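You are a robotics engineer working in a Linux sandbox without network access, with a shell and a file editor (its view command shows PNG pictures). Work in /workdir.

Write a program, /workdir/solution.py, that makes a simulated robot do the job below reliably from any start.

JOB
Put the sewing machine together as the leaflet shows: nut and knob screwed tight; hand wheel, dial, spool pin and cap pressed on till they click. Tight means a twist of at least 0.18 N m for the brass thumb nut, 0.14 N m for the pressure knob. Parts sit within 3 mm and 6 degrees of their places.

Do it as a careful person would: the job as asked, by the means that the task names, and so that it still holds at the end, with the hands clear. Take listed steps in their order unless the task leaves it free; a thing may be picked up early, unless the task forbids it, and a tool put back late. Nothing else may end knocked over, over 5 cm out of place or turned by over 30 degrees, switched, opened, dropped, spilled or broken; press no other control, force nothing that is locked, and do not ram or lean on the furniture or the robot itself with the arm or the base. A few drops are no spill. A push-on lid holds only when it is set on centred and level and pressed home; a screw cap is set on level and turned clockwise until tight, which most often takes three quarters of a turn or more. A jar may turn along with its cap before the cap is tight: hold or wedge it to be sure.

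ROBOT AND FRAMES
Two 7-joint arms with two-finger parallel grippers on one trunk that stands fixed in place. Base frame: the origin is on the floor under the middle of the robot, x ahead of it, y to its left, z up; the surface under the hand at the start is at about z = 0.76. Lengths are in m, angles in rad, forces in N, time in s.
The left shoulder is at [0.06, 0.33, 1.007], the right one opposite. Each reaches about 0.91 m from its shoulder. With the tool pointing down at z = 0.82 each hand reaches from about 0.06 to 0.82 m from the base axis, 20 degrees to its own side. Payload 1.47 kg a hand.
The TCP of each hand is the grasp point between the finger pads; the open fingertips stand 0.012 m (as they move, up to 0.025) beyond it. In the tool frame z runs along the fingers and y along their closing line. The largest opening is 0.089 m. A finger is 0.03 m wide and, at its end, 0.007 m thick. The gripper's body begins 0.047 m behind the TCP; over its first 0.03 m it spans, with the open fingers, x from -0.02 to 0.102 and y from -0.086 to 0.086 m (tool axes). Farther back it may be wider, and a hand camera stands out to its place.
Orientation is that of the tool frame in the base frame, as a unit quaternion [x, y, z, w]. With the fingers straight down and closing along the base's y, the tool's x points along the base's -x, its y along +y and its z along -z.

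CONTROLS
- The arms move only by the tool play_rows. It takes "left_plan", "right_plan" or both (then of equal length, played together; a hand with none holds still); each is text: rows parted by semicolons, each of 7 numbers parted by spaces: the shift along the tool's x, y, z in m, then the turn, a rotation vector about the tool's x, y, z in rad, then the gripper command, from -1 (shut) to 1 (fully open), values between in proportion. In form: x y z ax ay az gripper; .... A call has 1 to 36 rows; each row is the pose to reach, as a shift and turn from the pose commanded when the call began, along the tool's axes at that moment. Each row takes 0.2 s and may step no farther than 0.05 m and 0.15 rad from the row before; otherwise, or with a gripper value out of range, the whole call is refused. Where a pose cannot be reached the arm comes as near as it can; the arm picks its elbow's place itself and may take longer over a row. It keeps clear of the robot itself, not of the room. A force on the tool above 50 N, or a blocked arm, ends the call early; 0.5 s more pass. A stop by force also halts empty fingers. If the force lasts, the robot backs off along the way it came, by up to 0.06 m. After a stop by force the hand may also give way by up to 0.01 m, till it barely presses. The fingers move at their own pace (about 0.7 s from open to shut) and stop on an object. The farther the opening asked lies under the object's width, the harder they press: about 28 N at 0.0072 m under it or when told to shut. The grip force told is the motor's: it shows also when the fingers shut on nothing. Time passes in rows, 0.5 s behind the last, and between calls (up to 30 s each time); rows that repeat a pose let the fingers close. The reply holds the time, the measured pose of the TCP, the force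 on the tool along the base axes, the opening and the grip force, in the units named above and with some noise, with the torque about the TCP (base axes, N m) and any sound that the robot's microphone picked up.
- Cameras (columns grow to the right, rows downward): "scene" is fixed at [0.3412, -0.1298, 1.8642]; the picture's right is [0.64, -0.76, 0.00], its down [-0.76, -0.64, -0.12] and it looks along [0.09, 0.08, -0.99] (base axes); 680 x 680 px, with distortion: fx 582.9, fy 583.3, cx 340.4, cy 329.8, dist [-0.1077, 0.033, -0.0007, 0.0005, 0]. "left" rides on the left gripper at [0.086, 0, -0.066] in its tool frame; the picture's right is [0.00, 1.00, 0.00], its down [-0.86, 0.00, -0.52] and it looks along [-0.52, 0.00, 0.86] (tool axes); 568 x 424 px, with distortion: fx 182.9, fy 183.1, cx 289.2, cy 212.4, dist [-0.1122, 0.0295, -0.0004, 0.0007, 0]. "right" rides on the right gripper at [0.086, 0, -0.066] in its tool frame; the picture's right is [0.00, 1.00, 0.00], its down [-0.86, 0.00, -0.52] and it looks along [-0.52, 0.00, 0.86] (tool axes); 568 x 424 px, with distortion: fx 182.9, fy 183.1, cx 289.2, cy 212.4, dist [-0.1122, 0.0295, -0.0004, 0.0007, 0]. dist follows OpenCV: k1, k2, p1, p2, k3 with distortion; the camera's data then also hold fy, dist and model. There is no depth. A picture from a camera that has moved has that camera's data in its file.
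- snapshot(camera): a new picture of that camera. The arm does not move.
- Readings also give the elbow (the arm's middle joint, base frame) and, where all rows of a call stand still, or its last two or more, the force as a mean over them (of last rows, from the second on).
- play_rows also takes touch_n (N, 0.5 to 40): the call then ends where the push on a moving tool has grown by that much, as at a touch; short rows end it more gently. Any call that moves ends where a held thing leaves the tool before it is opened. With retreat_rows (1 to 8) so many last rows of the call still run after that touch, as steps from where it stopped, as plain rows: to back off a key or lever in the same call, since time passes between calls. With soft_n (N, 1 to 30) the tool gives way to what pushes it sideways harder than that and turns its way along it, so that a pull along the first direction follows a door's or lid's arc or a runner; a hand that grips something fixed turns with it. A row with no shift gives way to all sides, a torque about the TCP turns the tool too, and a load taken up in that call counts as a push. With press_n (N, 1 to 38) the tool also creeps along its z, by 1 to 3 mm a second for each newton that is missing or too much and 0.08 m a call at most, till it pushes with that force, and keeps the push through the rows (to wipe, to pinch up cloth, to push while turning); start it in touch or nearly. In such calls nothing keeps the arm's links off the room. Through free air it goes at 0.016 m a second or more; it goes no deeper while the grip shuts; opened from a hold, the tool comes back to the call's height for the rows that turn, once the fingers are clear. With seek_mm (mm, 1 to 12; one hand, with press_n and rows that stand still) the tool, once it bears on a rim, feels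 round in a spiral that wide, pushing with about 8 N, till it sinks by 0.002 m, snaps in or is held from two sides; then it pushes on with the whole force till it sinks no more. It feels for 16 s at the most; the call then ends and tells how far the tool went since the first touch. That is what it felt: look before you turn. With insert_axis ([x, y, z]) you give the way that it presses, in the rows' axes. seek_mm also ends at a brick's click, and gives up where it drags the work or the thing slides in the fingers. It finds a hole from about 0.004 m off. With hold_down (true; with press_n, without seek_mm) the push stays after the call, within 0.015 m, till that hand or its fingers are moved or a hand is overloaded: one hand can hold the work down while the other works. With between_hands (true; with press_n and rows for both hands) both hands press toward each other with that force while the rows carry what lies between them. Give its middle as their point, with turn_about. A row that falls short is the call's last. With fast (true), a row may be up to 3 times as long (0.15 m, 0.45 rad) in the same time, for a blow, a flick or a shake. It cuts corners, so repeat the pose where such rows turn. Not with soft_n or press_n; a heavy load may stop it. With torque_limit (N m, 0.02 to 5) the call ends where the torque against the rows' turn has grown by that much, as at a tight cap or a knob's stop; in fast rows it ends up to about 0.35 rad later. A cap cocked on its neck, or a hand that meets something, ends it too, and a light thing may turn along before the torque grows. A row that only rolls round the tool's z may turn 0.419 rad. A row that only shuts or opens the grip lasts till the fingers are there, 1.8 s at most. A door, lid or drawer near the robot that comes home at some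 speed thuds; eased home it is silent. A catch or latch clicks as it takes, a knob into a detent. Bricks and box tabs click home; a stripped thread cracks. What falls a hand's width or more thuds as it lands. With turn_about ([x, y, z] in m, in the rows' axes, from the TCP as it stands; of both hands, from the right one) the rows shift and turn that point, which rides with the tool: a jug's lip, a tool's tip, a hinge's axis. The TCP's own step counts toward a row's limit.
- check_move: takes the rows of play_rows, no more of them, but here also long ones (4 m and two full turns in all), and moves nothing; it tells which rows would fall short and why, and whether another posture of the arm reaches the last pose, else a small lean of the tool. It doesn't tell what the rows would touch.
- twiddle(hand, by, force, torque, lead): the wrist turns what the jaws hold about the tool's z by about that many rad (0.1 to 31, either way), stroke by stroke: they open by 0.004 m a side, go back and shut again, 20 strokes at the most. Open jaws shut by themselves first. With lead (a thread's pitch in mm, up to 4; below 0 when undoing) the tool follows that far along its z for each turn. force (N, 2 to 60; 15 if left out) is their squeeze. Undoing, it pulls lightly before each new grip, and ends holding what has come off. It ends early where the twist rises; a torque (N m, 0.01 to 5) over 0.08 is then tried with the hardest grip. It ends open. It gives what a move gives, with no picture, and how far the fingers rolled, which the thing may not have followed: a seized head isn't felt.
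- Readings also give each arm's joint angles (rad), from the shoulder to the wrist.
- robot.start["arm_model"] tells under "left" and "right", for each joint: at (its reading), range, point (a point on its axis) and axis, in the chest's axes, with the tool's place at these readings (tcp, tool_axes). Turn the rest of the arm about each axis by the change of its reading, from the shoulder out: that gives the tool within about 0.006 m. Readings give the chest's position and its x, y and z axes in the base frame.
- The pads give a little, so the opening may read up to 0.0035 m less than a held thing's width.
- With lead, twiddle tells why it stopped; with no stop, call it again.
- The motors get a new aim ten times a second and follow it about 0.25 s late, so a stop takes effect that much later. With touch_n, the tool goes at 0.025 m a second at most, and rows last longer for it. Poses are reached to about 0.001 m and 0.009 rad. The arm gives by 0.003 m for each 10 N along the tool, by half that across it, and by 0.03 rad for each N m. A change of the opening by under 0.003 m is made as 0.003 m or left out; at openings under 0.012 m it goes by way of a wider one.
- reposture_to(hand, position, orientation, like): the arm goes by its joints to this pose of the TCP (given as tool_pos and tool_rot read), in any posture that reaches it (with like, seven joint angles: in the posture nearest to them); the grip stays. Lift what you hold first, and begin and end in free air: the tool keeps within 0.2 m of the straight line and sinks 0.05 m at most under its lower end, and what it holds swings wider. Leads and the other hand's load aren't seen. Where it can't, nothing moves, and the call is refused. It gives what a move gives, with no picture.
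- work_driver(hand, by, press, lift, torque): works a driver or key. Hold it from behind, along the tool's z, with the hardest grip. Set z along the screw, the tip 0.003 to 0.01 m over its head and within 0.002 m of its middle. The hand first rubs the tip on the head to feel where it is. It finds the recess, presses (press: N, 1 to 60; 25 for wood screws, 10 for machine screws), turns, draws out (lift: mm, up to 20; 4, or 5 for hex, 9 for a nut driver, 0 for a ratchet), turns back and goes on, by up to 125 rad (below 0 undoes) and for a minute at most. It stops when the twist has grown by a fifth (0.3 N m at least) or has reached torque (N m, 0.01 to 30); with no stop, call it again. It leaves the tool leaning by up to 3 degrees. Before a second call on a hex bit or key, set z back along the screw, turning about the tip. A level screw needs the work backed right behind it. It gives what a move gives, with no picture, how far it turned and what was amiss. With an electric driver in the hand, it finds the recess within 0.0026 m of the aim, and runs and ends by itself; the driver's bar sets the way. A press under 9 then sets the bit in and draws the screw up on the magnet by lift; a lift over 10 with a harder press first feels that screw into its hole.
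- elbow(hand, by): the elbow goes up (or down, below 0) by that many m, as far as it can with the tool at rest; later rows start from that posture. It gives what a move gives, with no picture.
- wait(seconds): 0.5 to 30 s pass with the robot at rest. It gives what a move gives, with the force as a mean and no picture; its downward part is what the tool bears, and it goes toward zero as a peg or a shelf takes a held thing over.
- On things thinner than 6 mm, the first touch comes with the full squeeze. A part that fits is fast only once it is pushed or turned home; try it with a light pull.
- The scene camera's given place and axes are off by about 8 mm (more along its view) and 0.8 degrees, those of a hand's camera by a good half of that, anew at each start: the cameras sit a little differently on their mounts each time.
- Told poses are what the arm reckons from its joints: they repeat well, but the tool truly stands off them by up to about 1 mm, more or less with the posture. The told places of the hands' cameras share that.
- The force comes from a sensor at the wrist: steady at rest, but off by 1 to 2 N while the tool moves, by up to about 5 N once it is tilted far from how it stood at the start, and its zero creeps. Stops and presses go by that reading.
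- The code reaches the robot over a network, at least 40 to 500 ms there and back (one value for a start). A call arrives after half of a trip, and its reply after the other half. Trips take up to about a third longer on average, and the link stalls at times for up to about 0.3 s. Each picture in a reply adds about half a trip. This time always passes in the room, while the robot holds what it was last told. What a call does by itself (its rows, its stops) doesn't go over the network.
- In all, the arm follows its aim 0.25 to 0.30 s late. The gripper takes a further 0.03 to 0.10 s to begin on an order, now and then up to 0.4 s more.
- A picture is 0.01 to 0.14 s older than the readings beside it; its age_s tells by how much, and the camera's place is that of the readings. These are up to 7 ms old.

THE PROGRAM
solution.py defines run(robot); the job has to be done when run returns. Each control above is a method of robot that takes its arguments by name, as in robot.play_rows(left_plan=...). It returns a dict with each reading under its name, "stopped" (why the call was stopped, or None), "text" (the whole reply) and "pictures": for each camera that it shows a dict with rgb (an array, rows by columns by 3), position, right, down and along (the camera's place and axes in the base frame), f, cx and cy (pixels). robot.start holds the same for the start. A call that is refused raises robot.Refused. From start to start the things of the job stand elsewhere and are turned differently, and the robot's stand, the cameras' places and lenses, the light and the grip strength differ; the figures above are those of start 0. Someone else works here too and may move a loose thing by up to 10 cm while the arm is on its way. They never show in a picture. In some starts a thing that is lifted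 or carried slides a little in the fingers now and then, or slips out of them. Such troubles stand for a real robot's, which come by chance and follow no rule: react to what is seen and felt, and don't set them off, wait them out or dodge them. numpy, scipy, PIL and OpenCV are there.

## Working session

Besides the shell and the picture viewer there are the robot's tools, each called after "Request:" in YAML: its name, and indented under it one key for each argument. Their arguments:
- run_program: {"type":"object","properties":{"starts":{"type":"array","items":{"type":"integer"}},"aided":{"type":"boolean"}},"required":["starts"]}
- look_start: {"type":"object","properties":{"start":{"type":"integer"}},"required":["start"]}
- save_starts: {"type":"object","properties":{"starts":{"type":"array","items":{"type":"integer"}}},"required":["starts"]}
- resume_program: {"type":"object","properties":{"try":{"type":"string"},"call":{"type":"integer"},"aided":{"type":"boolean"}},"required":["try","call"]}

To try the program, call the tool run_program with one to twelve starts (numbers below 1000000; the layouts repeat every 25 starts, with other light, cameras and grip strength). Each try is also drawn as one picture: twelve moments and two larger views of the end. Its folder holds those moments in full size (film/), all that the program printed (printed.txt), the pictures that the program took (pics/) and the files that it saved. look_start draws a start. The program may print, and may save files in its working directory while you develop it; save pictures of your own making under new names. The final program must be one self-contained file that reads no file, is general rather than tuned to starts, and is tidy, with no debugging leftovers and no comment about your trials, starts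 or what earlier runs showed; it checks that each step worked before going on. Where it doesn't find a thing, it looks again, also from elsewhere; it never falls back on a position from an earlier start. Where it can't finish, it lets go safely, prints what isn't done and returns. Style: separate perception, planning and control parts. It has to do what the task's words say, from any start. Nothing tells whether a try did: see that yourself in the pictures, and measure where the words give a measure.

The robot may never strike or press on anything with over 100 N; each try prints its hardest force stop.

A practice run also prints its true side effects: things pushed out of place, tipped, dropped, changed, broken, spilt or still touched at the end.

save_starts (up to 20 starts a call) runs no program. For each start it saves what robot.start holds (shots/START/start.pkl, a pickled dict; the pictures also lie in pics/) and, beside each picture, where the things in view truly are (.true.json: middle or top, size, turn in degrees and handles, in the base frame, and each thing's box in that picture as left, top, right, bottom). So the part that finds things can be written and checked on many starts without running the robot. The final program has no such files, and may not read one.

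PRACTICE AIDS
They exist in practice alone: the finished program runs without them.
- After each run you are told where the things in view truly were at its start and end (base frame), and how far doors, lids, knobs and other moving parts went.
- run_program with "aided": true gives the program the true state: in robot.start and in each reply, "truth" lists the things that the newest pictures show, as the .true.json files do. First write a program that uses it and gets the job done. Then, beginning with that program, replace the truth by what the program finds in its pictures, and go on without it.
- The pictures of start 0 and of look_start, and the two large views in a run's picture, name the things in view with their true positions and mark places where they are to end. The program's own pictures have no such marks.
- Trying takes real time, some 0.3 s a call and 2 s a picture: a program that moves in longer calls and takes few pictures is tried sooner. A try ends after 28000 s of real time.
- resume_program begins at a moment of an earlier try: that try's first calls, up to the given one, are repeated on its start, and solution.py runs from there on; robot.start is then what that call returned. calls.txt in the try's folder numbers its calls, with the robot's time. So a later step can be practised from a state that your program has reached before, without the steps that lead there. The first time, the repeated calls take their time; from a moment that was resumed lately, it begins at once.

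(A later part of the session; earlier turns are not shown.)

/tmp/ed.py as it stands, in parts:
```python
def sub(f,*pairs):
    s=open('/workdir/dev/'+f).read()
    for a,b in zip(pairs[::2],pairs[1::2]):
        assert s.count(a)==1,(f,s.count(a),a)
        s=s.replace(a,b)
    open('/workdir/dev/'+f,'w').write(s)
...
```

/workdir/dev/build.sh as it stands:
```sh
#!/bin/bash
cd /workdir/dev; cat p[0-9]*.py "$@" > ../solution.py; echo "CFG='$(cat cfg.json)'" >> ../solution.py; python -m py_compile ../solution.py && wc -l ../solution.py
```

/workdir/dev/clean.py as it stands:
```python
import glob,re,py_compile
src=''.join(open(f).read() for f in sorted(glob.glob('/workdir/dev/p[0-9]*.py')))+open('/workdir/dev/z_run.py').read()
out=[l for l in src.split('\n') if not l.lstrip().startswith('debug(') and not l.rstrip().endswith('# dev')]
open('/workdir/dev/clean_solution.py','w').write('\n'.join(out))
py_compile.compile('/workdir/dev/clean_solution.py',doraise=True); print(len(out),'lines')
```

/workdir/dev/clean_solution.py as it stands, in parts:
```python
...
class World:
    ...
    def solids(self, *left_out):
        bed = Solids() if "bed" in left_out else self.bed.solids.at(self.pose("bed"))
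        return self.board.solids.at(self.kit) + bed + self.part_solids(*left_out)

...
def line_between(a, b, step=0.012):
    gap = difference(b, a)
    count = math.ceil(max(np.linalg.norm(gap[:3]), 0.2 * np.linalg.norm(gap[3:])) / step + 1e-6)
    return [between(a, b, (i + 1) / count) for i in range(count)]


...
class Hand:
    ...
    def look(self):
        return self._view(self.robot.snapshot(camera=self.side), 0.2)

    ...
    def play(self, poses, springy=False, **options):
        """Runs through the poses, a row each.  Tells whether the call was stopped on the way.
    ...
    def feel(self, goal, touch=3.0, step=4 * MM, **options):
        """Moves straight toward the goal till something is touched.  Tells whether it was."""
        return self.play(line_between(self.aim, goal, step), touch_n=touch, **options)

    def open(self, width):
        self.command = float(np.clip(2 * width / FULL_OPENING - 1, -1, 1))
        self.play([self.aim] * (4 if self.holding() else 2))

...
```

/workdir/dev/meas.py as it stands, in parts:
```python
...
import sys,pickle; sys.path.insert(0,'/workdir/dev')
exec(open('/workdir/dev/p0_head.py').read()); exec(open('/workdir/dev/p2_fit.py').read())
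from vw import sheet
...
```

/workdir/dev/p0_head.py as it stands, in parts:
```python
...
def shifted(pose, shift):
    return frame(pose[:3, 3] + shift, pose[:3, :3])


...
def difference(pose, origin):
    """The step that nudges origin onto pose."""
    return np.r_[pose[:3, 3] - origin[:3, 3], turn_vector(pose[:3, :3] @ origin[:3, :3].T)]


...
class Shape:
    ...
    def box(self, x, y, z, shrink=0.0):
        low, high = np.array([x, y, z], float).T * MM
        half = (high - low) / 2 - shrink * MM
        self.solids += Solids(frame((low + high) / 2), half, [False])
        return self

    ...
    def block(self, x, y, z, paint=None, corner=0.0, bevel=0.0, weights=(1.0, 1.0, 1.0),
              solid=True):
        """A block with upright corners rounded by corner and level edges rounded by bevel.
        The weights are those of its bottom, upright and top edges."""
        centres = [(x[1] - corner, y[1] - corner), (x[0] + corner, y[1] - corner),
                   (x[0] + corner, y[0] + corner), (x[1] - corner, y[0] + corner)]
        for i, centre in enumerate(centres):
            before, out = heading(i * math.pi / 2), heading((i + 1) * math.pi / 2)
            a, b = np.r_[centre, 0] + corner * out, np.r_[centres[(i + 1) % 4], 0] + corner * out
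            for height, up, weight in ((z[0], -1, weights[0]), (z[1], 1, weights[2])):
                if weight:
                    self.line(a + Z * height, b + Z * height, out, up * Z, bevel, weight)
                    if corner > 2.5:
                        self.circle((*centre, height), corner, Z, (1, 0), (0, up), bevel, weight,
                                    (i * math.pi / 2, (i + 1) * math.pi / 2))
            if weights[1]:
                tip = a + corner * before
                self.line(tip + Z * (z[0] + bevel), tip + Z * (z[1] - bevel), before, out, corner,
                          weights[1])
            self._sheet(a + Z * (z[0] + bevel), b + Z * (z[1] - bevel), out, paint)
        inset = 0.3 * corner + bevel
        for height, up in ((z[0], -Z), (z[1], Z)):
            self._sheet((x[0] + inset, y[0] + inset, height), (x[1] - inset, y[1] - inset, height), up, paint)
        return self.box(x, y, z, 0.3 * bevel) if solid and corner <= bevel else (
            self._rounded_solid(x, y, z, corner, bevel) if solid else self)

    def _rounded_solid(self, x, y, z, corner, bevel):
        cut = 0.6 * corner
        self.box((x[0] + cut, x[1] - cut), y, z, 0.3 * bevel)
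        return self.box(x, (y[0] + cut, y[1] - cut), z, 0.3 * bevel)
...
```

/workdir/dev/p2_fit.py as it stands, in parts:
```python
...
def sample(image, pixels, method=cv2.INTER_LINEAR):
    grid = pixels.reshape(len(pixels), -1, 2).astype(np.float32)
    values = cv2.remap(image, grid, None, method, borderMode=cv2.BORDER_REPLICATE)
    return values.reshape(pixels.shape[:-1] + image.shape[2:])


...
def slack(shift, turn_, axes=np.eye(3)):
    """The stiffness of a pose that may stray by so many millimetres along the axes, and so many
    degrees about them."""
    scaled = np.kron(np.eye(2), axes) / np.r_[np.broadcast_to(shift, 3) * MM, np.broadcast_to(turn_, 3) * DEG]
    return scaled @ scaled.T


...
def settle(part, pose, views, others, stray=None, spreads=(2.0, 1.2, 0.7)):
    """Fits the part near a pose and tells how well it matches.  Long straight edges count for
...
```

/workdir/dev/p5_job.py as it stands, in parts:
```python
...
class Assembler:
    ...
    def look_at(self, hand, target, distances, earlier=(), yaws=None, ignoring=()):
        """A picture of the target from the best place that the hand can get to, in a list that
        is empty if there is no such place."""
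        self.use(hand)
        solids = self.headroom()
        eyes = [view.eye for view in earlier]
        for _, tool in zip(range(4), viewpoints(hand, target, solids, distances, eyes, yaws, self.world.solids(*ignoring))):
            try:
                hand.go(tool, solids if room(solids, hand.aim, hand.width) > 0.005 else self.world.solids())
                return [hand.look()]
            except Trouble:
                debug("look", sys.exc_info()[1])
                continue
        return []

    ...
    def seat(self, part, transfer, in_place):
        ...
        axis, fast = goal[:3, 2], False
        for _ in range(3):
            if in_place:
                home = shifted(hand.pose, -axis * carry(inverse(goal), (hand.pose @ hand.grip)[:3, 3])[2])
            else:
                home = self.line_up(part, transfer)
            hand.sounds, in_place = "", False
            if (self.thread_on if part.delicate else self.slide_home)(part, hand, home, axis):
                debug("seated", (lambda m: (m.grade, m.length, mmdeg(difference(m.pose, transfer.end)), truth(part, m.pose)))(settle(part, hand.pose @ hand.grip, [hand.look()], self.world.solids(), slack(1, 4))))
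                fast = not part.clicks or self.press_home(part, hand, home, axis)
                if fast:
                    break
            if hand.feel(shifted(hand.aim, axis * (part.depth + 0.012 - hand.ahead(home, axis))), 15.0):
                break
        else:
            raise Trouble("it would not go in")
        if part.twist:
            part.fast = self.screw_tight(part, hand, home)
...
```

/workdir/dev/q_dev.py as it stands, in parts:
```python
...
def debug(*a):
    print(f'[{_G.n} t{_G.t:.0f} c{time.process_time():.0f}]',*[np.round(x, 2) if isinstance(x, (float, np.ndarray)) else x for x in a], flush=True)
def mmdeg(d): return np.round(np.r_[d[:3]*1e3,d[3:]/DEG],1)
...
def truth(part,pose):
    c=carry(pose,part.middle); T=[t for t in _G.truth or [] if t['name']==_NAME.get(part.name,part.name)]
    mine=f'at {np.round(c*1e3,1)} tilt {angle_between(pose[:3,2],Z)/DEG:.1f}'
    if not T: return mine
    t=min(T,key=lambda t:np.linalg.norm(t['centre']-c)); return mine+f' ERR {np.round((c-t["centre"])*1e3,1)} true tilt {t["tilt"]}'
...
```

```bash
cd /workdir/dev; cat p3_plan.py
```

```text
# =============================================================================
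# 3. Planning
# =============================================================================

DOWN = np.diag([-1.0, 1.0, -1.0])
TRAVEL_HEIGHT = TABLE_HEIGHT + 0.27


def pointing_down(yaw=0.0, pitch=0.0):
    return turn(Z * yaw) @ DOWN @ turn(Y * pitch)


def excess(value, limit, scale):
    return np.square(np.maximum(value - limit, 0) / scale)


class Kinematics:
    """One arm's joints.  All methods work on many postures at once."""

    FREE = [0, 1, 3, 4, 5, 6]
    FULL_STRETCH = 0.643

    def __init__(self, start, side):
        model = start["arm_model"][side]
        chest = frame(start["chest position"], nearest_rotation(np.transpose(start["chest axes"])))
        self.zero, self.limits = np.array(model["at"]), np.array(model["range"])
        self.points = carry(chest, np.array(model["point"]))
        self.axes = unit(model["axis"]) @ chest[:3, :3].T
        self.tool = chest @ frame(model["tcp"], nearest_rotation(np.transpose(model["tool_axes"])))
        self.shoulder = self.points[1]

    def forward(self, joints):
        """Tool poses, and a point and the direction of each joint's axis."""
        poses = np.tile(np.eye(4), (len(joints), 1, 1))
        points, axes = np.zeros((2, len(joints), 7, 3))
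        for i, (point, axis) in enumerate(zip(self.points, self.axes)):
            points[:, i] = poses[:, :3, :3] @ point + poses[:, :3, 3]
            axes[:, i] = poses[:, :3, :3] @ axis
            skew = np.zeros((4, 4))
            skew[:3, :3] = np.cross(np.eye(3), axis)
            skew[:3, 3] = -np.cross(axis, point)
            angle = (joints[:, i] - self.zero[i])[:, None, None]
            poses = poses @ (np.eye(4) + np.sin(angle) * skew + (1 - np.cos(angle)) * (skew @ skew))
        return poses @ self.tool, points, axes

    def solve(self, poses):
        """Elbow-up postures for the tool poses, and how awkward each is (inf: out of reach)."""
        joints = np.tile([0, -0.2, 0, 1.8, 0, 1.2, 0], (len(poses), 1))
        away = poses[:, :3, 3] - 0.2 * poses[:, :3, 2] - self.shoulder
        joints[:, 0] = np.arctan2(away[:, 1], away[:, 0]) * np.sign(self.axes[0, 2])
        tools, _, axes = self.forward(joints)
        sense = dot(axes[:, 6], tools[:, :3, 2])
        twist = tools[:, :3, :3].transpose(0, 2, 1) @ poses[:, :3, :3]
        joints[:, 6] = sense * np.arctan2(twist[:, 1, 0] - twist[:, 0, 1], twist[:, 0, 0] + twist[:, 1, 1])
        for _ in range(24):
            tools, points, axes = self.forward(joints)
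            swing = np.cross(tools[:, :3, :3], poses[:, :3, :3], axis=1).sum(-1) / 2
            miss = np.c_[poses[:, :3, 3] - tools[:, :3, 3], 0.3 * swing]
            effect = np.concatenate([np.cross(axes, tools[:, None, :3, 3] - points), 0.3 * axes], 2)[:, self.FREE]
            step = np.linalg.solve(effect @ effect.transpose(0, 2, 1) + 2e-4 * np.eye(6), effect @ miss[..., None])[..., 0]
            joints[:, self.FREE] += step / np.maximum(1, np.abs(step).max(1, keepdims=True) / 0.4)
            joints[:, 6] = (joints[:, 6] + math.pi) % (2 * math.pi) - math.pi
        stretch = np.linalg.norm(points[:, 5] - self.shoulder, axis=1)
        spare = np.minimum(joints - self.limits[:, 0], self.limits[:, 1] - joints)
        strain = (excess(stretch, 0.58, 0.035) + excess(-spare[:, 6], -0.7, 0.3) + excess(-spare[:, 3], -0.3, 0.2)
                  + np.square(joints[:, 4] / 1.2) + excess(-np.abs(joints[:, 5]), -0.4, 0.3))
        reached = (np.linalg.norm(miss, axis=1) < MM) & (spare.min(1) > 0.04) & (stretch < self.FULL_STRETCH)
        return joints, np.where(reached, strain, np.inf)

    def forearm_room(self, joints, solids):
        """The least gap between the solids and the wrist or forearm in these postures."""
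        _, points, _ = self.forward(joints)
        elbow, wrist = points[:, 3], points[:, 5]
        line = wrist + np.linspace(0, 1, 7)[:, None, None] * (elbow - wrist)
        return solids.clearance(np.concatenate([*line, points[:, 6]])).min() - 0.075

    def has_headroom(self, tool, solids):
        """Whether the hand and forearm can rise from this pose to above the machine."""
        high = raised(tool, TRAVEL_HEIGHT)
        joints, strain = self.solve(high[None])
        return room(solids, high, 0.05) > 0.015 and (np.isinf(strain[0]) or self.forearm_room(joints, solids) > 0)


def room(solids, tool, width, load=None):
    """The least gap between the solids and the hand at this opening, or the points that it carries."""
    points, margins = gripper_points(round(width / MM))
    solids = solids.near(carry(tool, np.array([0.02, 0, -0.08])), 0.19) if load is None else solids
    gap = (solids.clearance(carry(tool, points)) - margins).min()
    return gap if load is None else min(gap, solids.clearance(carry(tool, load)).min())


def raised(pose, height):
    return shifted(pose, Z * max(height - pose[2, 3], 0))


def line_between(a, b, step=0.012):
    gap = difference(b, a)
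    count = math.ceil(max(np.linalg.norm(gap[:3]), 0.2 * np.linalg.norm(gap[3:])) / step + 1e-6)
    return [between(a, b, (i + 1) / count) for i in range(count)]


def swing_between(kinematics, a, joints_a, b, joints_b):
    """The tool's poses and the postures as the joints run evenly from one posture to another."""
    count = max(2, math.ceil(np.abs(joints_b - joints_a).max() / 0.025))
    shares = np.linspace(0, 1, count + 1)
    joints = joints_a + shares[:, None] * (joints_b - joints_a)
    tools = kinematics.forward(joints)[0]
    first, last = difference(a, tools[0]), difference(b, tools[-1])
    return [nudged(tool, first + share * (last - first)) for tool, share in zip(tools, shares)][1:], joints


def plan_route(hand, goal, solids):
    """Legs of a clear way from where the hand is to the goal: up, across and down, with a step
    aside at an end from which the hand can't just rise.  None if there is no such way."""
    beside_arm, solids = solids + hand.neighbour, solids + hand.neighbour + hand.foot
    load = None if hand.load is None else carry(hand.grip, hand.load.hull[::1 + len(hand.load.hull) // 500])
    wanted = min(0.015, 0.75 * min(room(solids, end, hand.width, load) for end in (hand.aim, goal)))

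    def clear(poses, gap=min(wanted, 0.002)):
        order = np.argsort(np.arange(len(poses)) * 0.618 % 1)
        return all(room(solids, poses[i], hand.width, load) > gap for i in order)

    def route(start, goal):
        lowest = min(start[2, 3], goal[2, 3])
        heights = np.unique(np.r_[lowest + np.arange(0, 0.42, 0.03), start[2, 3], goal[2, 3]])
        starts, goals = (np.array([raised(end, height) for height in heights[heights >= end[2, 3]]]) for end in (start, goal))
        (joints_a, strain_a), (joints_b, strain_b) = hand.kinematics.solve(starts), hand.kinematics.solve(goals)
        if start is hand.aim:
            joints_a[0], strain_a[0] = hand.joints, 0.0
        joints_a[:, 6] += 2 * math.pi * np.round((hand.joints[6] - joints_a[:, 6]) / (2 * math.pi))
        pairs = grid(*(np.flatnonzero(np.cumsum(np.isinf(strain)) == 0) for strain in (strain_a, strain_b)))
        over_start, over_goal = starts[pairs[:, 0], 2, 3], goals[pairs[:, 1], 2, 3]
        for i, j in pairs[np.argsort(over_start + over_goal + 0.9 * np.abs(over_start - over_goal), kind="stable")]:
            across, joints = swing_between(hand.kinematics, starts[i], joints_a[i], goals[j], joints_b[j])
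            near = np.linalg.norm((starts[i] - goals[j])[:3, 3]) < 0.03
            if clear(across, wanted if near or i == 0 or j == 0 else max(wanted, 0.012)):
                up, down = line_between(start, starts[i]), line_between(goals[j], goal)
                needed = min(0.0, hand.kinematics.forearm_room(hand.joints[None], beside_arm) - 0.01)
                if clear(up + down) and hand.kinematics.forearm_room(joints[::4], beside_arm) > needed:
                    return [leg for leg, used in ((up, i > 0), (across, True), (down, j > 0)) if used]
        return None

    def step_aside(end):
        """Poses from the end to a near one from which the hand can rise."""
        plumb = turn_between(end[:3, 2], -Z) @ end[:3, :3]
        ways = [Z, -end[:3, 2]] + [heading(angle * DEG) + 0.1 * Z for angle in range(0, 360, 45)]
        asides = np.array([end] + [frame(end[:3, 3] + length * way, axes) for length in (0.05, 0.1, 0.2)
                                   for axes in (end[:3, :3], plumb) for way in ways])
        highs = np.array([raised(aside, TRAVEL_HEIGHT) for aside in asides])
        (_, low_strain), (joints, strain) = hand.kinematics.solve(asides), hand.kinematics.solve(highs)
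        for i in np.flatnonzero(low_strain + strain < 12):
            leg = line_between(end, asides[i]) if i else []
            if hand.kinematics.forearm_room(joints[i:i + 1], beside_arm) > 0 and clear(leg + line_between(asides[i], highs[i])):
                return [end] + leg
        return [end]

    legs = route(hand.aim, goal)
    if legs:
        return legs
    leaving, arriving = step_aside(hand.aim), step_aside(goal)[::-1]
    legs = len(leaving + arriving) > 2 and route(leaving[-1], arriving[0])
    return [leg for leg in [leaving[1:]] + legs + [arriving[1:]] if leg] if legs else None


def viewpoints(hand, target, solids, distances, earlier=(), yaws=None, hiders=None):
    """Tool poses from which the hand's camera sees the target, best first: near, easy to get
    to, and from other sides than the earlier eyes."""
    sides = [Z] + [math.cos(lean) * Z + math.sin(lean) * heading(angle)
                   for lean in (20 * DEG, 38 * DEG, 55 * DEG) for angle in np.arange(12) * 30 * DEG]
    yaws = np.arange(16) * 22.5 * DEG if yaws is None else yaws
    turns = np.array([pointing_down(yaw, pitch * DEG) for yaw in yaws for pitch in (-18, 0, 18)])
    eyes = target + np.concatenate([distance * np.array(sides) for distance in distances])
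    hidden = (solids if hiders is None else hiders).hide(eyes, target)
    solids = solids + hand.neighbour + hand.foot
    eyes = eyes[hidden == hidden.all()]
    eye, axes = (values[index] for values, index in zip((eyes, turns), grid(range(len(eyes)), range(len(turns))).T))
    ray = np.einsum("nji,nj->ni", axes @ LENS[:3, :3], target - eye)
    across, down = ray[:, 0] / np.maximum(ray[:, 2], MM), ray[:, 1] / np.maximum(ray[:, 2], MM)
    cost = (2 * np.log(np.linalg.norm(ray, axis=1) / distances[0]) / math.log(1.5) + across ** 2
            + 2 * (down + 0.25) ** 2 + 0.3 * (axes[:, 2, 2] > -0.99))
    for other in earlier:
        cost += 4 * np.exp(-np.sum(np.square(unit(eye - target) - unit(other - target)), 1) / 0.3)
    tools = np.tile(np.eye(4), (len(eye), 1, 1))
    tools[:, :3, :3], tools[:, :3, 3] = axes, eye - axes @ LENS[:3, 3]
    cost += np.where((np.abs(across) < 0.8) & (down > -0.75) & (down < 0.1), 0, np.inf)
    order = np.argsort(cost)[:np.isfinite(cost).sum()]
    for batch in np.split(order, range(400, len(order), 400)):
        joints, strain = hand.kinematics.solve(tools[batch])
        total = cost[batch] + strain + 0.4 * np.abs(joints - hand.joints).max(1)
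        for i in np.argsort(total)[:np.isfinite(total).sum()]:
            if room(solids, tools[batch[i]], hand.width) > 0.012:
                yield tools[batch[i]]


def way_out(tool):
    """The direction in which open fingers slide off what is between them: as near to straight up
    as may be, unless the tool leans far."""
    return unit(Z - tool[2, 1] * tool[:3, 1]) if tool[2, 2] < -math.cos(40 * DEG) else -tool[:3, 2]


@functools.lru_cache(maxsize=None)
def holds_of(part):
    """The ways to hold a part: the tool's poses in its frame, their widths, and their costs."""
    rows, hull = [], part.hull[::1 + len(part.hull) // 400]
    for grip in part.grips:
        balance = carry(inverse(grip.frame), part.balance)
        for yaw, pitch in grid([0] if part.round else [0, math.pi], np.arange(-180, 180, 7.5) * DEG):
            axes = pointing_down(yaw, pitch)
            x, _, z = (grip.patch @ axes).T
            middle = np.clip(balance @ axes[:, 0], x.min() - 4 * MM, x.max() + 4 * MM)
            for centre, tip in grid(middle + MM * np.array([0, 4, -4, 8, -8, 12, -12, 17, -17, 26, -26, 45, -45]),
                                    z.min() + MM * np.array([2, 2.6, 3.2, 4, 5, 6, 7.5, 9, 11, 14, 18, 24, 30, 38])):
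                touch = (np.clip((14.5 * MM - np.abs(x - centre)) / (2 * MM), 0, 1)
                         * np.clip((tip - z) / (1.5 * MM), 0, 1) * (z > tip - 37 * MM))
                if touch.max() < 1:
                    continue
                mean = np.array([touch @ x, 0, touch @ z]) / touch.sum()
                span = math.sqrt(12 * (touch @ ((x - mean[0]) ** 2 + (z - mean[2]) ** 2)) / touch.sum())
                lever = (axes @ mean - balance)[0] * (part.radius / 0.13) ** 1.5
                cost = ((5 * MM / (span + 0.5 * MM)) ** 2 + ((mean[0] - centre) / (12 * MM)) ** 2
                        + (lever / (18 * MM)) ** 2 + (2 * MM / (tip - mean[2])) ** 2
                        + 0.4 * (abs(math.sin(2 * pitch)) > 0.01) + grip.cost)
                hold = grip.frame @ frame(axes @ [centre, 0, tip - finger_reach(grip.width)], axes)
                if cost < 5 and gripper_solids(round(grip.width / MM) + 6).clearance(carry(inverse(hold), hull)).min() > 0:
                    rows.append((hold, grip.width, cost))
    return [np.array(column) for column in zip(*rows)]


def crowding(gap):
    return np.where(gap > 0.3 * MM, np.square(1.2 * MM / np.maximum(gap, 0.3 * MM)), np.inf)


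class Station:
    """A place where a part is taken or let go, with all the poses in which it is the same there.

    spare: how far each finger stands off the part when open; stroke: the way that the part
    travels straight there, seen from the station; falls: for each pose, those through which the
    part topples once it is let go.
    """

    STEEPEST = 80 * DEG

    def __init__(self, part, poses, solids, spare, stroke, penalties=0.0, falls=None):
        self.part, self.poses, self.spare, self.stroke = part, poses, spare, stroke
        self.falls = [[]] * len(poses) if falls is None else falls
        self.solids = solids.near(poses[0][:3, 3], 0.4)
        holds, self.widths, _ = holds_of(part)
        self.tools = poses[None] @ holds[:, None]
        lean = np.arccos(np.clip(-self.tools[..., 2, 2], -1, 1))
        self.rough = np.where(lean < self.STEEPEST, np.square(lean / (32 * DEG)), np.inf) + penalties
        self.exact = {}

    def narrow(self, wanted):
        """Rules out the holds that aren't wanted, and those with a fingertip in something."""
        self.rough[~wanted] = np.inf
        hold, turn_ = np.nonzero(np.isfinite(self.rough))
        tools, gaps = self.tools[hold, turn_], np.ones(len(hold))
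        tips = np.array([finger_reach(width) for width in self.widths])[hold]
        near = self.solids.near(carry(self.poses[0], self.part.middle), self.part.radius + 0.03)
        for x, side, out in grid([-15 * MM, 0, 15 * MM], [-1, 1], [0, self.spare + 7 * MM]):
            corner = np.c_[np.full(len(hold), x), side * (self.widths[hold] / 2 + out), tips, np.ones(len(hold))]
            gaps = np.minimum(gaps, near.clearance((tools @ corner[..., None])[:, :3, 0]))
        self.tip_cost = np.full(self.rough.shape, np.inf)
        self.tip_cost[hold, turn_] = crowding(gaps)
        return np.isfinite(self.tip_cost).any(1)

    def strains(self, hand, wanted):
        """How awkward each pose is for a hand."""
        strains = np.full(self.rough.shape, np.inf)
        index = np.nonzero(np.isfinite(self.tip_cost) & wanted[:, None])
        tools = self.tools[index]
        if len(tools):
            keys = np.c_[np.round(tools[:, :3, 3] / 0.025), np.round(tools[:, :3, :2] * 5).reshape(-1, 6)]
            _, first, kind = np.unique(keys, axis=0, return_index=True, return_inverse=True)
            ends = np.r_[tools[first], frame(self.stroke) @ tools[first]]
            strains[index] = hand.kinematics.solve(ends)[1].reshape(2, -1).max(0)[kind.ravel()]
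        return strains

    def gap(self, hold, turn_, spare=None):
        tool, width = self.tools[hold, turn_], self.widths[hold]
        opening = min(width + 2 * (spare or self.spare), FULL_OPENING)
        stands = [(tool, opening), (tool, width), (shifted(tool, self.stroke / 2), width),
                  (shifted(tool, way_out(tool) * 0.015), opening), (shifted(tool, self.stroke), width)]
        gap = 1.0
        for pose in self.falls[turn_]:
            gap = min(gap, gripper_solids(round(opening / MM)).clearance(carry(inverse(tool) @ pose, self.part.hull[::3])).min() + MM)
        for pose, opening in stands:
            gap = min(gap, room(self.solids, pose, opening)) if gap > 0 else gap
        return gap

    def best(self, hand, hold, strains, limit):
        """The cost and the number of the best pose for this hold, if it costs under the limit."""
        base = self.rough[hold] + strains[hold]
        bounds, best = base + self.tip_cost[hold], (limit, None)
        for turn_ in np.argsort(bounds):
            if bounds[turn_] >= best[0]:
                break
            if (hold, turn_) not in self.exact:
                self.exact[hold, turn_] = max(crowding(self.gap(hold, turn_)), self.tip_cost[hold, turn_])
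            cost, tool = base[turn_] + self.exact[hold, turn_], self.tools[hold, turn_]
            if cost < best[0] and hand.can_reach([tool, shifted(tool, self.stroke)], self.solids):
                best = (cost, turn_)
        return best

    def opening(self, hold, turn_, most):
        """The widest opening, up to that much on each side, that leaves room."""
        needed = min(self.gap(hold, turn_), 2.5 * MM) - 0.1 * MM
        spares = [spare for spare in np.arange(most, self.spare, -MM) if self.gap(hold, turn_, spare) > needed]
        return min(self.widths[hold] + 2 * max(spares, default=self.spare), FULL_OPENING)


class Transfer:
    """A planned move of a part: the hand, its hold, and the part's poses at both ends."""

    def __init__(self, hand, hold, cost, source, source_turn, target, target_turn):
        self.hand, self.cost = hand, cost
        self.hold, self.width = holds_of(source.part)[0][hold], source.widths[hold]
        self.start, self.end = source.poses[source_turn], target.poses[target_turn]
        self.lift = source.stroke
        self.take_opening = source.opening(hold, source_turn, 7 * MM)
        self.cramped = target.gap(hold, target_turn) < MM
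        self.leave_opening = self.width + 1.2 * MM if self.cramped else target.opening(hold, target_turn, 5 * MM)


def plan_transfer(part, source, target, hands, coaxial=False, shunned=()):
    """The best way to take the part from one station to the other; None if there is none.
    coaxial: the tool has to stand on the part's axis.  shunned: tool poses that came to nothing."""
    holds, widths, costs = holds_of(part)
    wanted = np.isfinite(source.rough).any(1) & np.isfinite(target.rough).any(1)
    if coaxial:
        wanted &= (holds[:, 2, 2] < -0.9999) & (np.abs(holds[:, 0, 3]) < 0.3 * MM)
    for station in (source, target):
        for tool in shunned:
            station.rough += 6 * (np.abs(station.tools - tool).max((2, 3)) < 0.3)
        wanted &= station.narrow(wanted)
    if coaxial:
        wanted &= (target.tip_cost < 1).all(1)
    options = []
    for hand, surcharge in hands:
        strains = [station.strains(hand, wanted) for station in (source, target)]
        bounds = [(station.rough + station.tip_cost + strain).min(1) for station, strain in zip((source, target), strains)]
        totals = costs + surcharge + bounds[0] + bounds[1]
        options += [(totals[hold], hand, hold, costs[hold] + surcharge, bounds[1][hold], strains)
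                    for hold in np.flatnonzero(np.isfinite(totals))]
    least, choice = 45.0, None
    for bound, hand, hold, cost, target_bound, strains in sorted(options, key=lambda option: option[0]):
        if bound > least - 0.15 or len(source.exact) + len(target.exact) > (1500 if choice else 6000):
            break
        taking, source_turn = source.best(hand, hold, strains[0], least - cost - target_bound)
        if source_turn is not None:
            leaving, target_turn = target.best(hand, hold, strains[1], least - cost - taking)
            if target_turn is not None:
                least = cost + taking + leaving
                choice = (hand, hold, least, source, source_turn, target, target_turn)
    return choice and Transfer(*choice)


def same_poses(part, pose):
    """All poses in which the part would lie as it does in this one."""
    poses = pose @ part.spins
    return np.r_[poses, poses @ part.flip] if part.flips else poses


def tidy_pose(part, pose):
    """The same pose; for a round part, spun so that its y is level and its better end is up."""
    if part.flips and pose[2, 2] < -0.01:
        pose = pose @ part.flip
    if not part.round:
        return pose
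    axis = pose[:3, 2]
    level = unit(np.cross(Z, axis)) if abs(axis[2]) < 0.998 else unit(Y - axis[1] * axis)
    return frame(pose[:3, 3], np.c_[np.cross(level, axis), level, axis])


def lift_of(world, part):
    """The straight stroke that frees a part: out of its seat or rack if it is in one, else up."""
    rack = None if part.rack is None or part.rack[2, 2] < 0.9 else world.kit @ part.rack
    for home in (world.goal(part), rack):
        if home is not None and home[:3, 2] @ part.pose[:3, 2] > 0.95:
            offset = carry(inverse(home), part.pose[:3, 3])
            if np.linalg.norm(offset[:2]) < 6 * MM and -0.01 < offset[2] < part.depth:
                sunk = part.depth if home[2, 3] > world.kit[2, 3] + 0.012 else 0.01
                return home[:3, 2] * (sunk - offset[2] + 0.02)
    return Z * 0.035


def source_station(world, part, stroke):
    return Station(part, same_poses(part, tidy_pose(part, part.pose)), world.solids(part.name), 2.5 * MM, stroke)


def rack_station(world, part):
    return Station(part, same_poses(part, world.kit @ part.rack), world.solids(part.name), 2.5 * MM, Z * 0.03)


def seat_station(world, part):
    seat = world.goal(part)
    return Station(part, same_poses(part, seat), world.solids(part.name), 5 * MM if part.twist else 1.5 * MM,
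                   seat[:3, 2] * (part.depth + 0.012))


def free_spot(world, part, hands):
    """A clear place on the board that the hands reach easily."""
    spots = carry(world.kit, grid(np.arange(-0.13, 0.1, 0.01), np.arange(-0.3, 0.301, 0.01), [0]))
    solids = world.solids(part.name)
    solids = solids.subset(solids.poses[:, 2, 3] > world.kit[2, 3] - 0.01)
    gap = np.min([solids.clearance(spots + Z * height) - 0.5 * height for height in (0.004, 0.04, 0.1)], 0) - part.radius
    reach = np.max([np.linalg.norm((spots - hand.kinematics.shoulder)[:, :2], axis=1) for hand in hands], 0)
    return spots[np.argmin(excess(-gap, -0.04, 0.01) + excess(np.abs(reach - 0.42), 0.05, 0.08))]


def rest_station(world, part, spot, tilts):
    """The poses in which a part can be put down on the spot, with one of the tilts and facing any
    way.  With a small tilt it is meant to topple upright."""
    poses, penalties, falls = [], [], []
    for tilt in tilts:
        lean = np.linalg.norm(tilt) * (np.linalg.norm(tilt) < 65 * DEG and part.stands)
        for yaw in np.arange(12) * 30 * DEG:
            axes = turn(Z * yaw) @ turn(tilt)
            pose = frame(np.r_[(spot - axes @ part.middle)[:2], spot[2] - (part.hull @ axes[2]).min()], axes)
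            edge = part.hull[(part.hull @ axes[2]).argmin()]
            fall = [pose @ frame(edge, turn(-share * tilt)) @ frame(-edge) for share in (0.25, 0.5, 1) if lean]
            for change in [np.eye(4)] + [part.flip] * part.flips:
                poses.append(pose @ change)
                penalties.append(np.square(lean / (20 * DEG)))
                falls.append(fall)
    return Station(part, np.array(poses), world.solids(part.name), 2.5 * MM, Z * 0.03, np.array(penalties), falls)


def upright_tilts(part):
    """No tilt, and the tilts from which the part safely falls upright."""
    size = np.ptp(part.hull, axis=0)
    return [0 * Y] + [side * axis * lean * DEG for axis, breadth in ((Y, size[0]), (X, size[1]))[:2 - part.round]
                      for side in (1, -1) for lean in (12, 24, 36, 48, 60)
                      if lean * DEG < math.atan2(breadth, size[2]) - 18 * DEG]


def sideways_tilts(part):
    return [side * axis * math.pi / 2 for axis in (Y, X)[:2 - part.round] for side in (1, -1)]


def elevation(pose):
    return math.asin(np.clip(pose[2, 2], -1, 1))


def plan_move(world, part, hands, shunned, in_place):
    """The next transfer of the part, and whether it ends in its seat; else the part is put down
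    so that it can be taken in a better way.  hands: each hand with a surcharge on its use."""
    goal, pose = world.goal(part), tidy_pose(part, part.pose)
    tilt = abs(elevation(pose) - elevation(goal))
    nearest = min(hands, key=lambda pair: np.linalg.norm(pair[0].kinematics.shoulder - part.pose[:3, 3]))
    spot = free_spot(world, part, [hand for hand, _ in ([nearest] if tilt > 5 * DEG else hands)])
    for stroke in (lift_of(world, part), Z * 0.008):
        def plan(target, coaxial=False):
            return plan_transfer(part, source_station(world, part, stroke), target, hands, coaxial, shunned)

        direct = plan(seat_station(world, part), part.twist > 0 or in_place and goal[2, 2] > 0.9)
        if direct and (tilt < 5 * DEG or part.slender and not part.stands
                       or tilt < (60 if part.stands else 25) * DEG and direct.cost < 10):
            return direct, True
        rest = None
        if part.stands:
            rest = plan(rest_station(world, part, spot, upright_tilts(part)))
        elif not part.slender:
            rest = plan(rack_station(world, part))
        if not rest and part.radius < 0.05 and not (direct and goal[2, 2] > 0.9):
            rest = plan(rest_station(world, part, spot, sideways_tilts(part)))
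        if rest or direct:
            return (rest, False) if rest else (direct, True)
    as_it_lies = turn_vector(turn_between(pose[2, :3], Z))
    return plan(rest_station(world, part, spot, [as_it_lies])), False


def plan_setting_aside(world, hand):
    """A pose on its rack or on a free spot in which the hand can leave what it holds."""
    part, solids = hand.load, world.solids()
    tilts = (upright_tilts(part) if part.stands else []) + sideways_tilts(part)
    station = rest_station(world, part, free_spot(world, part, [hand]), tilts)
    racked = np.zeros((0, 4, 4)) if part.rack is None else same_poses(part, world.kit @ part.rack)
    poses = np.r_[racked, station.poses]
    tools = poses @ inverse(hand.grip)
    cost = hand.kinematics.solve(tools)[1] + 5 * (tools[:, 2, 2] + 1)
    cost[len(racked):] += 4 + 10 * (1 - np.abs(station.poses[:, 2, 2]))
    cost += [5 * np.clip(1 - room(solids, tool, hand.width + 0.006) / (2 * MM), 0, 10) for tool in tools]
    return poses[cost.argmin()]


def plan_touches(hand, spots, solids, leans=(0,)):
    """Tool poses in which the shut fingertips just rest on one of the spots, best first."""
    turns = [turn(heading(angle) * lean) @ pointing_down(yaw) for lean in leans
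             for angle in np.arange(8 if lean else 1) * 45 * DEG for yaw in np.arange(16) * 22.5 * DEG]
    tools = np.array([frame(spot - axes[:, 2] * finger_reach(0) + Z * (np.abs(axes[2, :2]) @ [15 * MM, 7 * MM]), axes)
                      for spot in spots for axes in turns])
    joints, strain = hand.kinematics.solve(tools)
    cost = strain + 0.4 * np.abs(joints - hand.joints).max(1) + 8 * (tools[:, 2, 2] + 1)
    for i in np.flatnonzero(np.isfinite(cost)):
        cost[i] += (excess(-room(solids, shifted(tools[i], Z * 0.012), 0), -0.009, 0.001)
                    + excess(-room(hand.neighbour, tools[i], 0), -0.07, 0.015)
                    + excess(-hand.kinematics.forearm_room(joints[i:i + 1], hand.neighbour), -0.04, 0.015))
    return tools[np.argsort(cost)]
```

```bash
cd /workdir/dev; cat > /tmp/e13.py <<'EOF'
exec(open('/tmp/ed.py').read())
sub('p5_job.py','''                debug("seated", (lambda m: (m.grade, m.length, mmdeg(difference(m.pose, transfer.end)), truth(part, m.pose)))(settle(part, hand.pose @ hand.grip, [hand.look()], self.world.solids(), slack(1, 4))))
''','''                debug("seated", mmdeg(difference(hand.pose, home)), hand.force)
''',
'''            except Trouble:
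                self.active.play(line_between(self.active.aim, shifted(self.active.aim, Z * 0.05)), touch_n=10)
''','''            except Trouble:
                with contextlib.suppress(Trouble):
                    self.active.feel(shifted(self.active.aim, Z * 0.05), 10.0)
''')
sub('p2_fit.py','''    grid = pixels.reshape(len(pixels), -1, 2).astype(np.float32)
    values = cv2.remap(image, grid, None''','''    places = pixels.reshape(len(pixels), -1, 2).astype(np.float32)
    values = cv2.remap(image, places, None''')
sub('p0_head.py','''        return self.box(x, y, z, 0.3 * bevel) if solid and corner <= bevel else (
            self._rounded_solid(x, y, z, corner, bevel) if solid else self)

    def _rounded_solid(self, x, y, z, corner, bevel):
        cut = 0.6 * corner
''','''        return self._rounded_solid(x, y, z, corner, bevel) if solid else self

    def _rounded_solid(self, x, y, z, corner, bevel):
        if corner <= bevel:
            return self.box(x, y, z, 0.3 * bevel)
        cut = 0.6 * corner
''')
EOF
python /tmp/e13.py; echo '{"until":null,"state":null}' > cfg.json; ./build.sh q_dev.py; python clean.py; python -m pyflakes clean_solution.py 2>&1 | head
```

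```text
2940 ../solution.py
2831 lines
python3.13: No module named pyflakes
```

Request:
run_program:
  starts: [201,204,216,219,220,208]
  aided: false

```text
start 201: the program ran to its end; ended at 2287 s after 845 calls; force stops 0; side effects: none; picture: runs/029_start201/film.png
truly, at the start (base frame, m): feed dog middle [0.433, 0.292, 0.777], turned -78.0 degrees; bobbin case middle [0.268, 0.33, 0.764], turned -172.0 degrees; pink bobbin middle [0.522, 0.475, 0.766], turned -83.0 degrees; pink bobbin middle [0.274, 0.229, 0.77], turned -95.0 degrees; needle plate middle [0.666, 0.36, 0.773], turned 78.0 degrees; machine arm middle [0.589, 0.099, 0.834], turned -90.0 degrees; top cover middle [0.33, 0.102, 0.79], turned -90.0 degrees; needle bar middle [0.565, 0.38, 0.836], turned -90.0 degrees; felt pad middle [0.33, -0.1, 0.779], turned -90.0 degrees; pink cotton reel middle [0.345, -0.222, 0.789], turned 140.0 degrees; brass thumb nut middle [0.39, -0.099, 0.776], turned -173.0 degrees; pressure knob middle [0.609, 0.453, 0.773], turned 23.0 degrees; hand wheel middle [0.566, -0.118, 0.805], turned -180.0 degrees; tension dial middle [0.325, 0.3, 0.783], turned -90.0 degrees; spool pin middle [0.565, -0.185, 0.805], turned -90.0 degrees; spool cap middle [0.333, -0.038, 0.775], turned -25.0 degrees
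truly, at the end (base frame, m): pink bobbin middle [0.47, 0.113, 0.943], turned 154.0 degrees; needle plate middle [0.45, 0.186, 0.813], turned -91.0 degrees; machine arm middle [0.471, 0.1, 0.874], turned -90.0 degrees; top cover middle [0.469, 0.076, 0.937], turned -90.0 degrees; needle bar middle [0.457, 0.187, 0.884], turned -151.0 degrees; felt pad middle [0.469, 0.068, 0.94], turned 163.0 degrees; pink cotton reel middle [0.47, 0.068, 0.962], turned -13.0 degrees; brass thumb nut middle [0.469, 0.016, 0.941], turned -64.0 degrees; pressure knob middle [0.486, 0.186, 0.938], turned -156.0 degrees; hand wheel middle [0.468, -0.011, 0.899], turned 180.0 degrees; tension dial middle [0.442, 0.121, 0.904], turned -90.0 degrees; spool cap middle [0.469, 0.068, 0.989], turned -71.0 degrees

start 204: the program ran to its end; ended at 2363 s after 850 calls; force stops 0; side effects: none; picture: runs/029_start204/film.png
truly, at the start (base frame, m): feed dog middle [0.631, 0.287, 0.777], turned 100.0 degrees; bobbin case middle [0.476, 0.142, 0.773], turned -11.0 degrees; pink bobbin middle [0.327, 0.281, 0.771], turned -118.0 degrees; pink bobbin middle [0.328, 0.151, 0.771], turned -27.0 degrees; needle plate middle [0.605, 0.145, 0.785], turned -90.0 degrees; machine arm middle [0.638, -0.051, 0.834], turned -90.0 degrees; top cover middle [0.38, -0.048, 0.79], turned -90.0 degrees; needle bar middle [0.615, 0.23, 0.836], turned -90.0 degrees; felt pad middle [0.38, -0.25, 0.779], turned -90.0 degrees; pink cotton reel middle [0.367, -0.348, 0.789], turned 21.0 degrees; brass thumb nut middle [0.406, -0.176, 0.776], turned 149.0 degrees; pressure knob middle [0.561, 0.323, 0.768], turned 117.0 degrees; hand wheel middle [0.616, -0.268, 0.805], turned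 -180.0 degrees; tension dial middle [0.375, 0.15, 0.783], turned -90.0 degrees; spool pin middle [0.615, -0.335, 0.805], turned -90.0 degrees; spool cap middle [0.31, -0.099, 0.766], turned -153.0 degrees
truly, at the end (base frame, m): pink bobbin middle [0.519, -0.037, 0.943], turned 103.0 degrees; needle plate middle [0.5, 0.036, 0.813], turned -90.0 degrees; machine arm middle [0.521, -0.051, 0.874], turned -90.0 degrees; top cover middle [0.519, -0.075, 0.937], turned -91.0 degrees; needle bar middle [0.505, 0.035, 0.884], turned 13.0 degrees; felt pad middle [0.518, -0.083, 0.94], turned 179.0 degrees; pink cotton reel middle [0.519, -0.082, 0.962], turned 125.0 degrees; brass thumb nut middle [0.519, -0.135, 0.941], turned 76.0 degrees; pressure knob middle [0.536, 0.035, 0.938], turned -63.0 degrees; hand wheel middle [0.519, -0.162, 0.899], turned 180.0 degrees; tension dial middle [0.492, -0.03, 0.904], turned -90.0 degrees; spool pin middle [0.519, -0.083, 0.959], turned 0.0 degrees; spool cap middle [0.519, -0.083, 0.989], turned -155.0 degrees

start 216: the program ran to its end; ended at 2284 s after 876 calls; force stops 0; side effects: none; picture: runs/029_start216/film.png
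truly, at the start (base frame, m): feed dog middle [0.411, 0.281, 0.768], turned -23.0 degrees; bobbin case middle [0.491, 0.373, 0.773], turned 29.0 degrees; pink bobbin middle [0.737, 0.523, 0.766], turned 174.0 degrees; pink bobbin middle [0.427, 0.385, 0.771], turned -127.0 degrees; needle plate middle [0.705, 0.295, 0.785], turned -90.0 degrees; machine arm middle [0.739, 0.099, 0.834], turned -90.0 degrees; top cover middle [0.463, 0.09, 0.79], turned -100.0 degrees; needle bar middle [0.715, 0.38, 0.836], turned -90.0 degrees; felt pad middle [0.48, -0.1, 0.779], turned -90.0 degrees; pink cotton reel middle [0.487, -0.202, 0.789], turned 89.0 degrees; brass thumb nut middle [0.531, -0.101, 0.776], turned 16.0 degrees; pressure knob middle [0.695, 0.429, 0.777], turned -149.0 degrees; hand wheel middle [0.716, -0.118, 0.805], turned -180.0 degrees; tension dial middle [0.475, 0.3, 0.783], turned -90.0 degrees; spool pin middle [0.715, -0.185, 0.805], turned -90.0 degrees; spool cap middle [0.428, -0.033, 0.772], turned 88.0 degrees
truly, at the end (base frame, m): pink bobbin middle [0.62, 0.114, 0.943], turned 158.0 degrees; needle plate middle [0.6, 0.186, 0.813], turned -91.0 degrees; machine arm middle [0.621, 0.1, 0.874], turned -91.0 degrees; top cover middle [0.619, 0.076, 0.937], turned -91.0 degrees; needle bar middle [0.606, 0.187, 0.884], turned -157.0 degrees; felt pad middle [0.62, 0.068, 0.94], turned -106.0 degrees; pink cotton reel middle [0.619, 0.068, 0.962], turned 117.0 degrees; brass thumb nut middle [0.619, 0.016, 0.941], turned 137.0 degrees; pressure knob middle [0.637, 0.186, 0.938], turned -30.0 degrees; hand wheel middle [0.618, -0.011, 0.899], turned 179.0 degrees; tension dial middle [0.592, 0.121, 0.904], turned -91.0 degrees; spool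 cap middle [0.619, 0.068, 0.989], turned -155.0 degrees

start 219: the program ran to its end; ended at 2235 s after 907 calls; force stops 0; side effects: none; picture: runs/029_start219/film.png
truly, at the start (base frame, m): feed dog middle [0.65, 0.247, 0.774], turned 127.0 degrees; bobbin case middle [0.504, 0.167, 0.773], turned 178.0 degrees; pink bobbin middle [0.447, 0.172, 0.775], turned 77.0 degrees; pink bobbin middle [0.37, 0.14, 0.766], turned 53.0 degrees; needle plate middle [0.655, 0.095, 0.785], turned -90.0 degrees; machine arm middle [0.688, -0.101, 0.834], turned -90.0 degrees; top cover middle [0.43, -0.098, 0.79], turned -90.0 degrees; needle bar middle [0.665, 0.18, 0.836], turned -90.0 degrees; felt pad middle [0.43, -0.3, 0.779], turned -90.0 degrees; pink cotton reel middle [0.554, -0.389, 0.789], turned 89.0 degrees; brass thumb nut middle [0.363, -0.122, 0.767], turned 25.0 degrees; pressure knob middle [0.726, 0.252, 0.772], turned -19.0 degrees; hand wheel middle [0.666, -0.318, 0.805], turned -180.0 degrees; tension dial middle [0.425, 0.1, 0.783], turned -90.0 degrees; spool pin middle [0.665, -0.385, 0.805], turned -90.0 degrees; spool cap middle [0.379, -0.181, 0.772], turned -174.0 degrees
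truly, at the end (base frame, m): pink bobbin middle [0.571, -0.087, 0.943], turned -167.0 degrees; needle plate middle [0.551, -0.015, 0.813], turned -90.0 degrees; machine arm middle [0.572, -0.101, 0.874], turned -90.0 degrees; top cover middle [0.571, -0.125, 0.937], turned -91.0 degrees; needle bar middle [0.558, -0.014, 0.884], turned 97.0 degrees; felt pad middle [0.571, -0.133, 0.94], turned 164.0 degrees; pink cotton reel middle [0.571, -0.133, 0.962], turned -16.0 degrees; brass thumb nut middle [0.57, -0.185, 0.941], turned -136.0 degrees; pressure knob middle [0.587, -0.015, 0.938], turned 111.0 degrees; hand wheel middle [0.57, -0.212, 0.899], turned 180.0 degrees; tension dial middle [0.543, -0.08, 0.904], turned -90.0 degrees; spool pin middle [0.571, -0.133, 0.959], turned -166.0 degrees; spool cap middle [0.571, -0.133, 0.989], turned 33.0 degrees; blue shorts middle [0.469, 0.641, 0.791], its own corners (two of the hem, then the upper outer ends) [[0.42, 0.657, 0.761], [0.462, 0.541, 0.761], [0.503, 0.59, 0.761], [0.5, 0.635, 0.761]], the middle of its top edge [0.562, 0.671, 0.765], 26% lying open

start 220: the program ran to its end; ended at 1915 s after 811 calls; force stops 0; side effects: none; picture: runs/029_start220/film.png
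truly, at the start (base frame, m): feed dog middle [0.663, 0.331, 0.777], turned -70.0 degrees; bobbin case middle [0.443, 0.25, 0.773], turned -90.0 degrees; pink bobbin middle [0.308, 0.269, 0.766], turned -161.0 degrees; pink bobbin middle [0.536, 0.263, 0.775], turned 87.0 degrees; needle plate middle [0.605, 0.245, 0.785], turned -90.0 degrees; machine arm middle [0.639, 0.049, 0.834], turned -90.0 degrees; top cover middle [0.38, 0.052, 0.79], turned -90.0 degrees; needle bar middle [0.615, 0.33, 0.836], turned -90.0 degrees; felt pad middle [0.38, -0.15, 0.779], turned -90.0 degrees; pink cotton reel middle [0.706, -0.287, 0.772], turned -90.0 degrees; brass thumb nut middle [0.324, -0.138, 0.769], turned 31.0 degrees; pressure knob middle [0.353, 0.206, 0.777], turned 92.0 degrees; hand wheel middle [0.616, -0.168, 0.805], turned -180.0 degrees; tension dial middle [0.375, 0.25, 0.783], turned -90.0 degrees; spool pin middle [0.615, -0.235, 0.805], turned -90.0 degrees; spool cap middle [0.482, -0.146, 0.775], turned -42.0 degrees
truly, at the end (base frame, m): pink bobbin middle [0.517, 0.068, 0.943], turned -49.0 degrees; needle plate middle [0.497, 0.141, 0.813], turned -90.0 degrees; machine arm middle [0.517, 0.055, 0.874], turned -91.0 degrees; top cover middle [0.516, 0.03, 0.937], turned -91.0 degrees; needle bar middle [0.503, 0.142, 0.884], turned -121.0 degrees; felt pad middle [0.515, 0.022, 0.94], turned 162.0 degrees; pink cotton reel middle [0.515, 0.023, 0.962], turned -23.0 degrees; brass thumb nut middle [0.515, -0.029, 0.941], turned -41.0 degrees; pressure knob middle [0.533, 0.141, 0.938], turned -29.0 degrees; hand wheel middle [0.514, -0.056, 0.899], turned 179.0 degrees; tension dial middle [0.489, 0.076, 0.904], turned -91.0 degrees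; spool cap middle [0.515, 0.022, 0.989], turned -133.0 degrees

start 208: the program ran to its end; ended at 2411 s after 862 calls; force stops 0; side effects: none; picture: runs/029_start208/film.png
truly, at the start (base frame, m): feed dog middle [0.581, 0.472, 0.768], turned 165.0 degrees; bobbin case middle [0.403, 0.37, 0.773], turned 77.0 degrees; pink bobbin middle [0.354, 0.242, 0.775], turned -63.0 degrees; pink bobbin middle [0.31, 0.341, 0.766], turned 54.0 degrees; needle plate middle [0.605, 0.295, 0.785], turned -90.0 degrees; machine arm middle [0.639, 0.099, 0.834], turned -90.0 degrees; top cover middle [0.38, 0.102, 0.79], turned -90.0 degrees; needle bar middle [0.615, 0.38, 0.836], turned -90.0 degrees; felt pad middle [0.38, -0.1, 0.779], turned -90.0 degrees; pink cotton reel middle [0.386, -0.147, 0.789], turned -120.0 degrees; brass thumb nut middle [0.536, -0.084, 0.776], turned -26.0 degrees; pressure knob middle [0.644, 0.518, 0.769], turned -53.0 degrees; hand wheel middle [0.616, -0.118, 0.805], turned -180.0 degrees; tension dial middle [0.375, 0.3, 0.783], turned -90.0 degrees; spool pin middle [0.615, -0.185, 0.805], turned -90.0 degrees; spool cap middle [0.466, -0.094, 0.775], turned -122.0 degrees
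truly, at the end (base frame, m): pink bobbin middle [0.519, 0.114, 0.943], turned 26.0 degrees; needle plate middle [0.498, 0.186, 0.813], turned -91.0 degrees; machine arm middle [0.52, 0.1, 0.874], turned -90.0 degrees; top cover middle [0.519, 0.076, 0.937], turned -90.0 degrees; needle bar middle [0.506, 0.187, 0.883], turned -15.0 degrees; felt pad middle [0.519, 0.068, 0.94], turned -44.0 degrees; pink cotton reel middle [0.518, 0.068, 0.962], turned 91.0 degrees; brass thumb nut middle [0.518, 0.017, 0.941], turned 54.0 degrees; pressure knob middle [0.535, 0.186, 0.938], turned 111.0 degrees; hand wheel middle [0.518, -0.01, 0.899], turned 180.0 degrees; tension dial middle [0.491, 0.122, 0.904], turned -90.0 degrees; spool cap middle [0.519, 0.068, 0.989], turned -124.0 degrees
```

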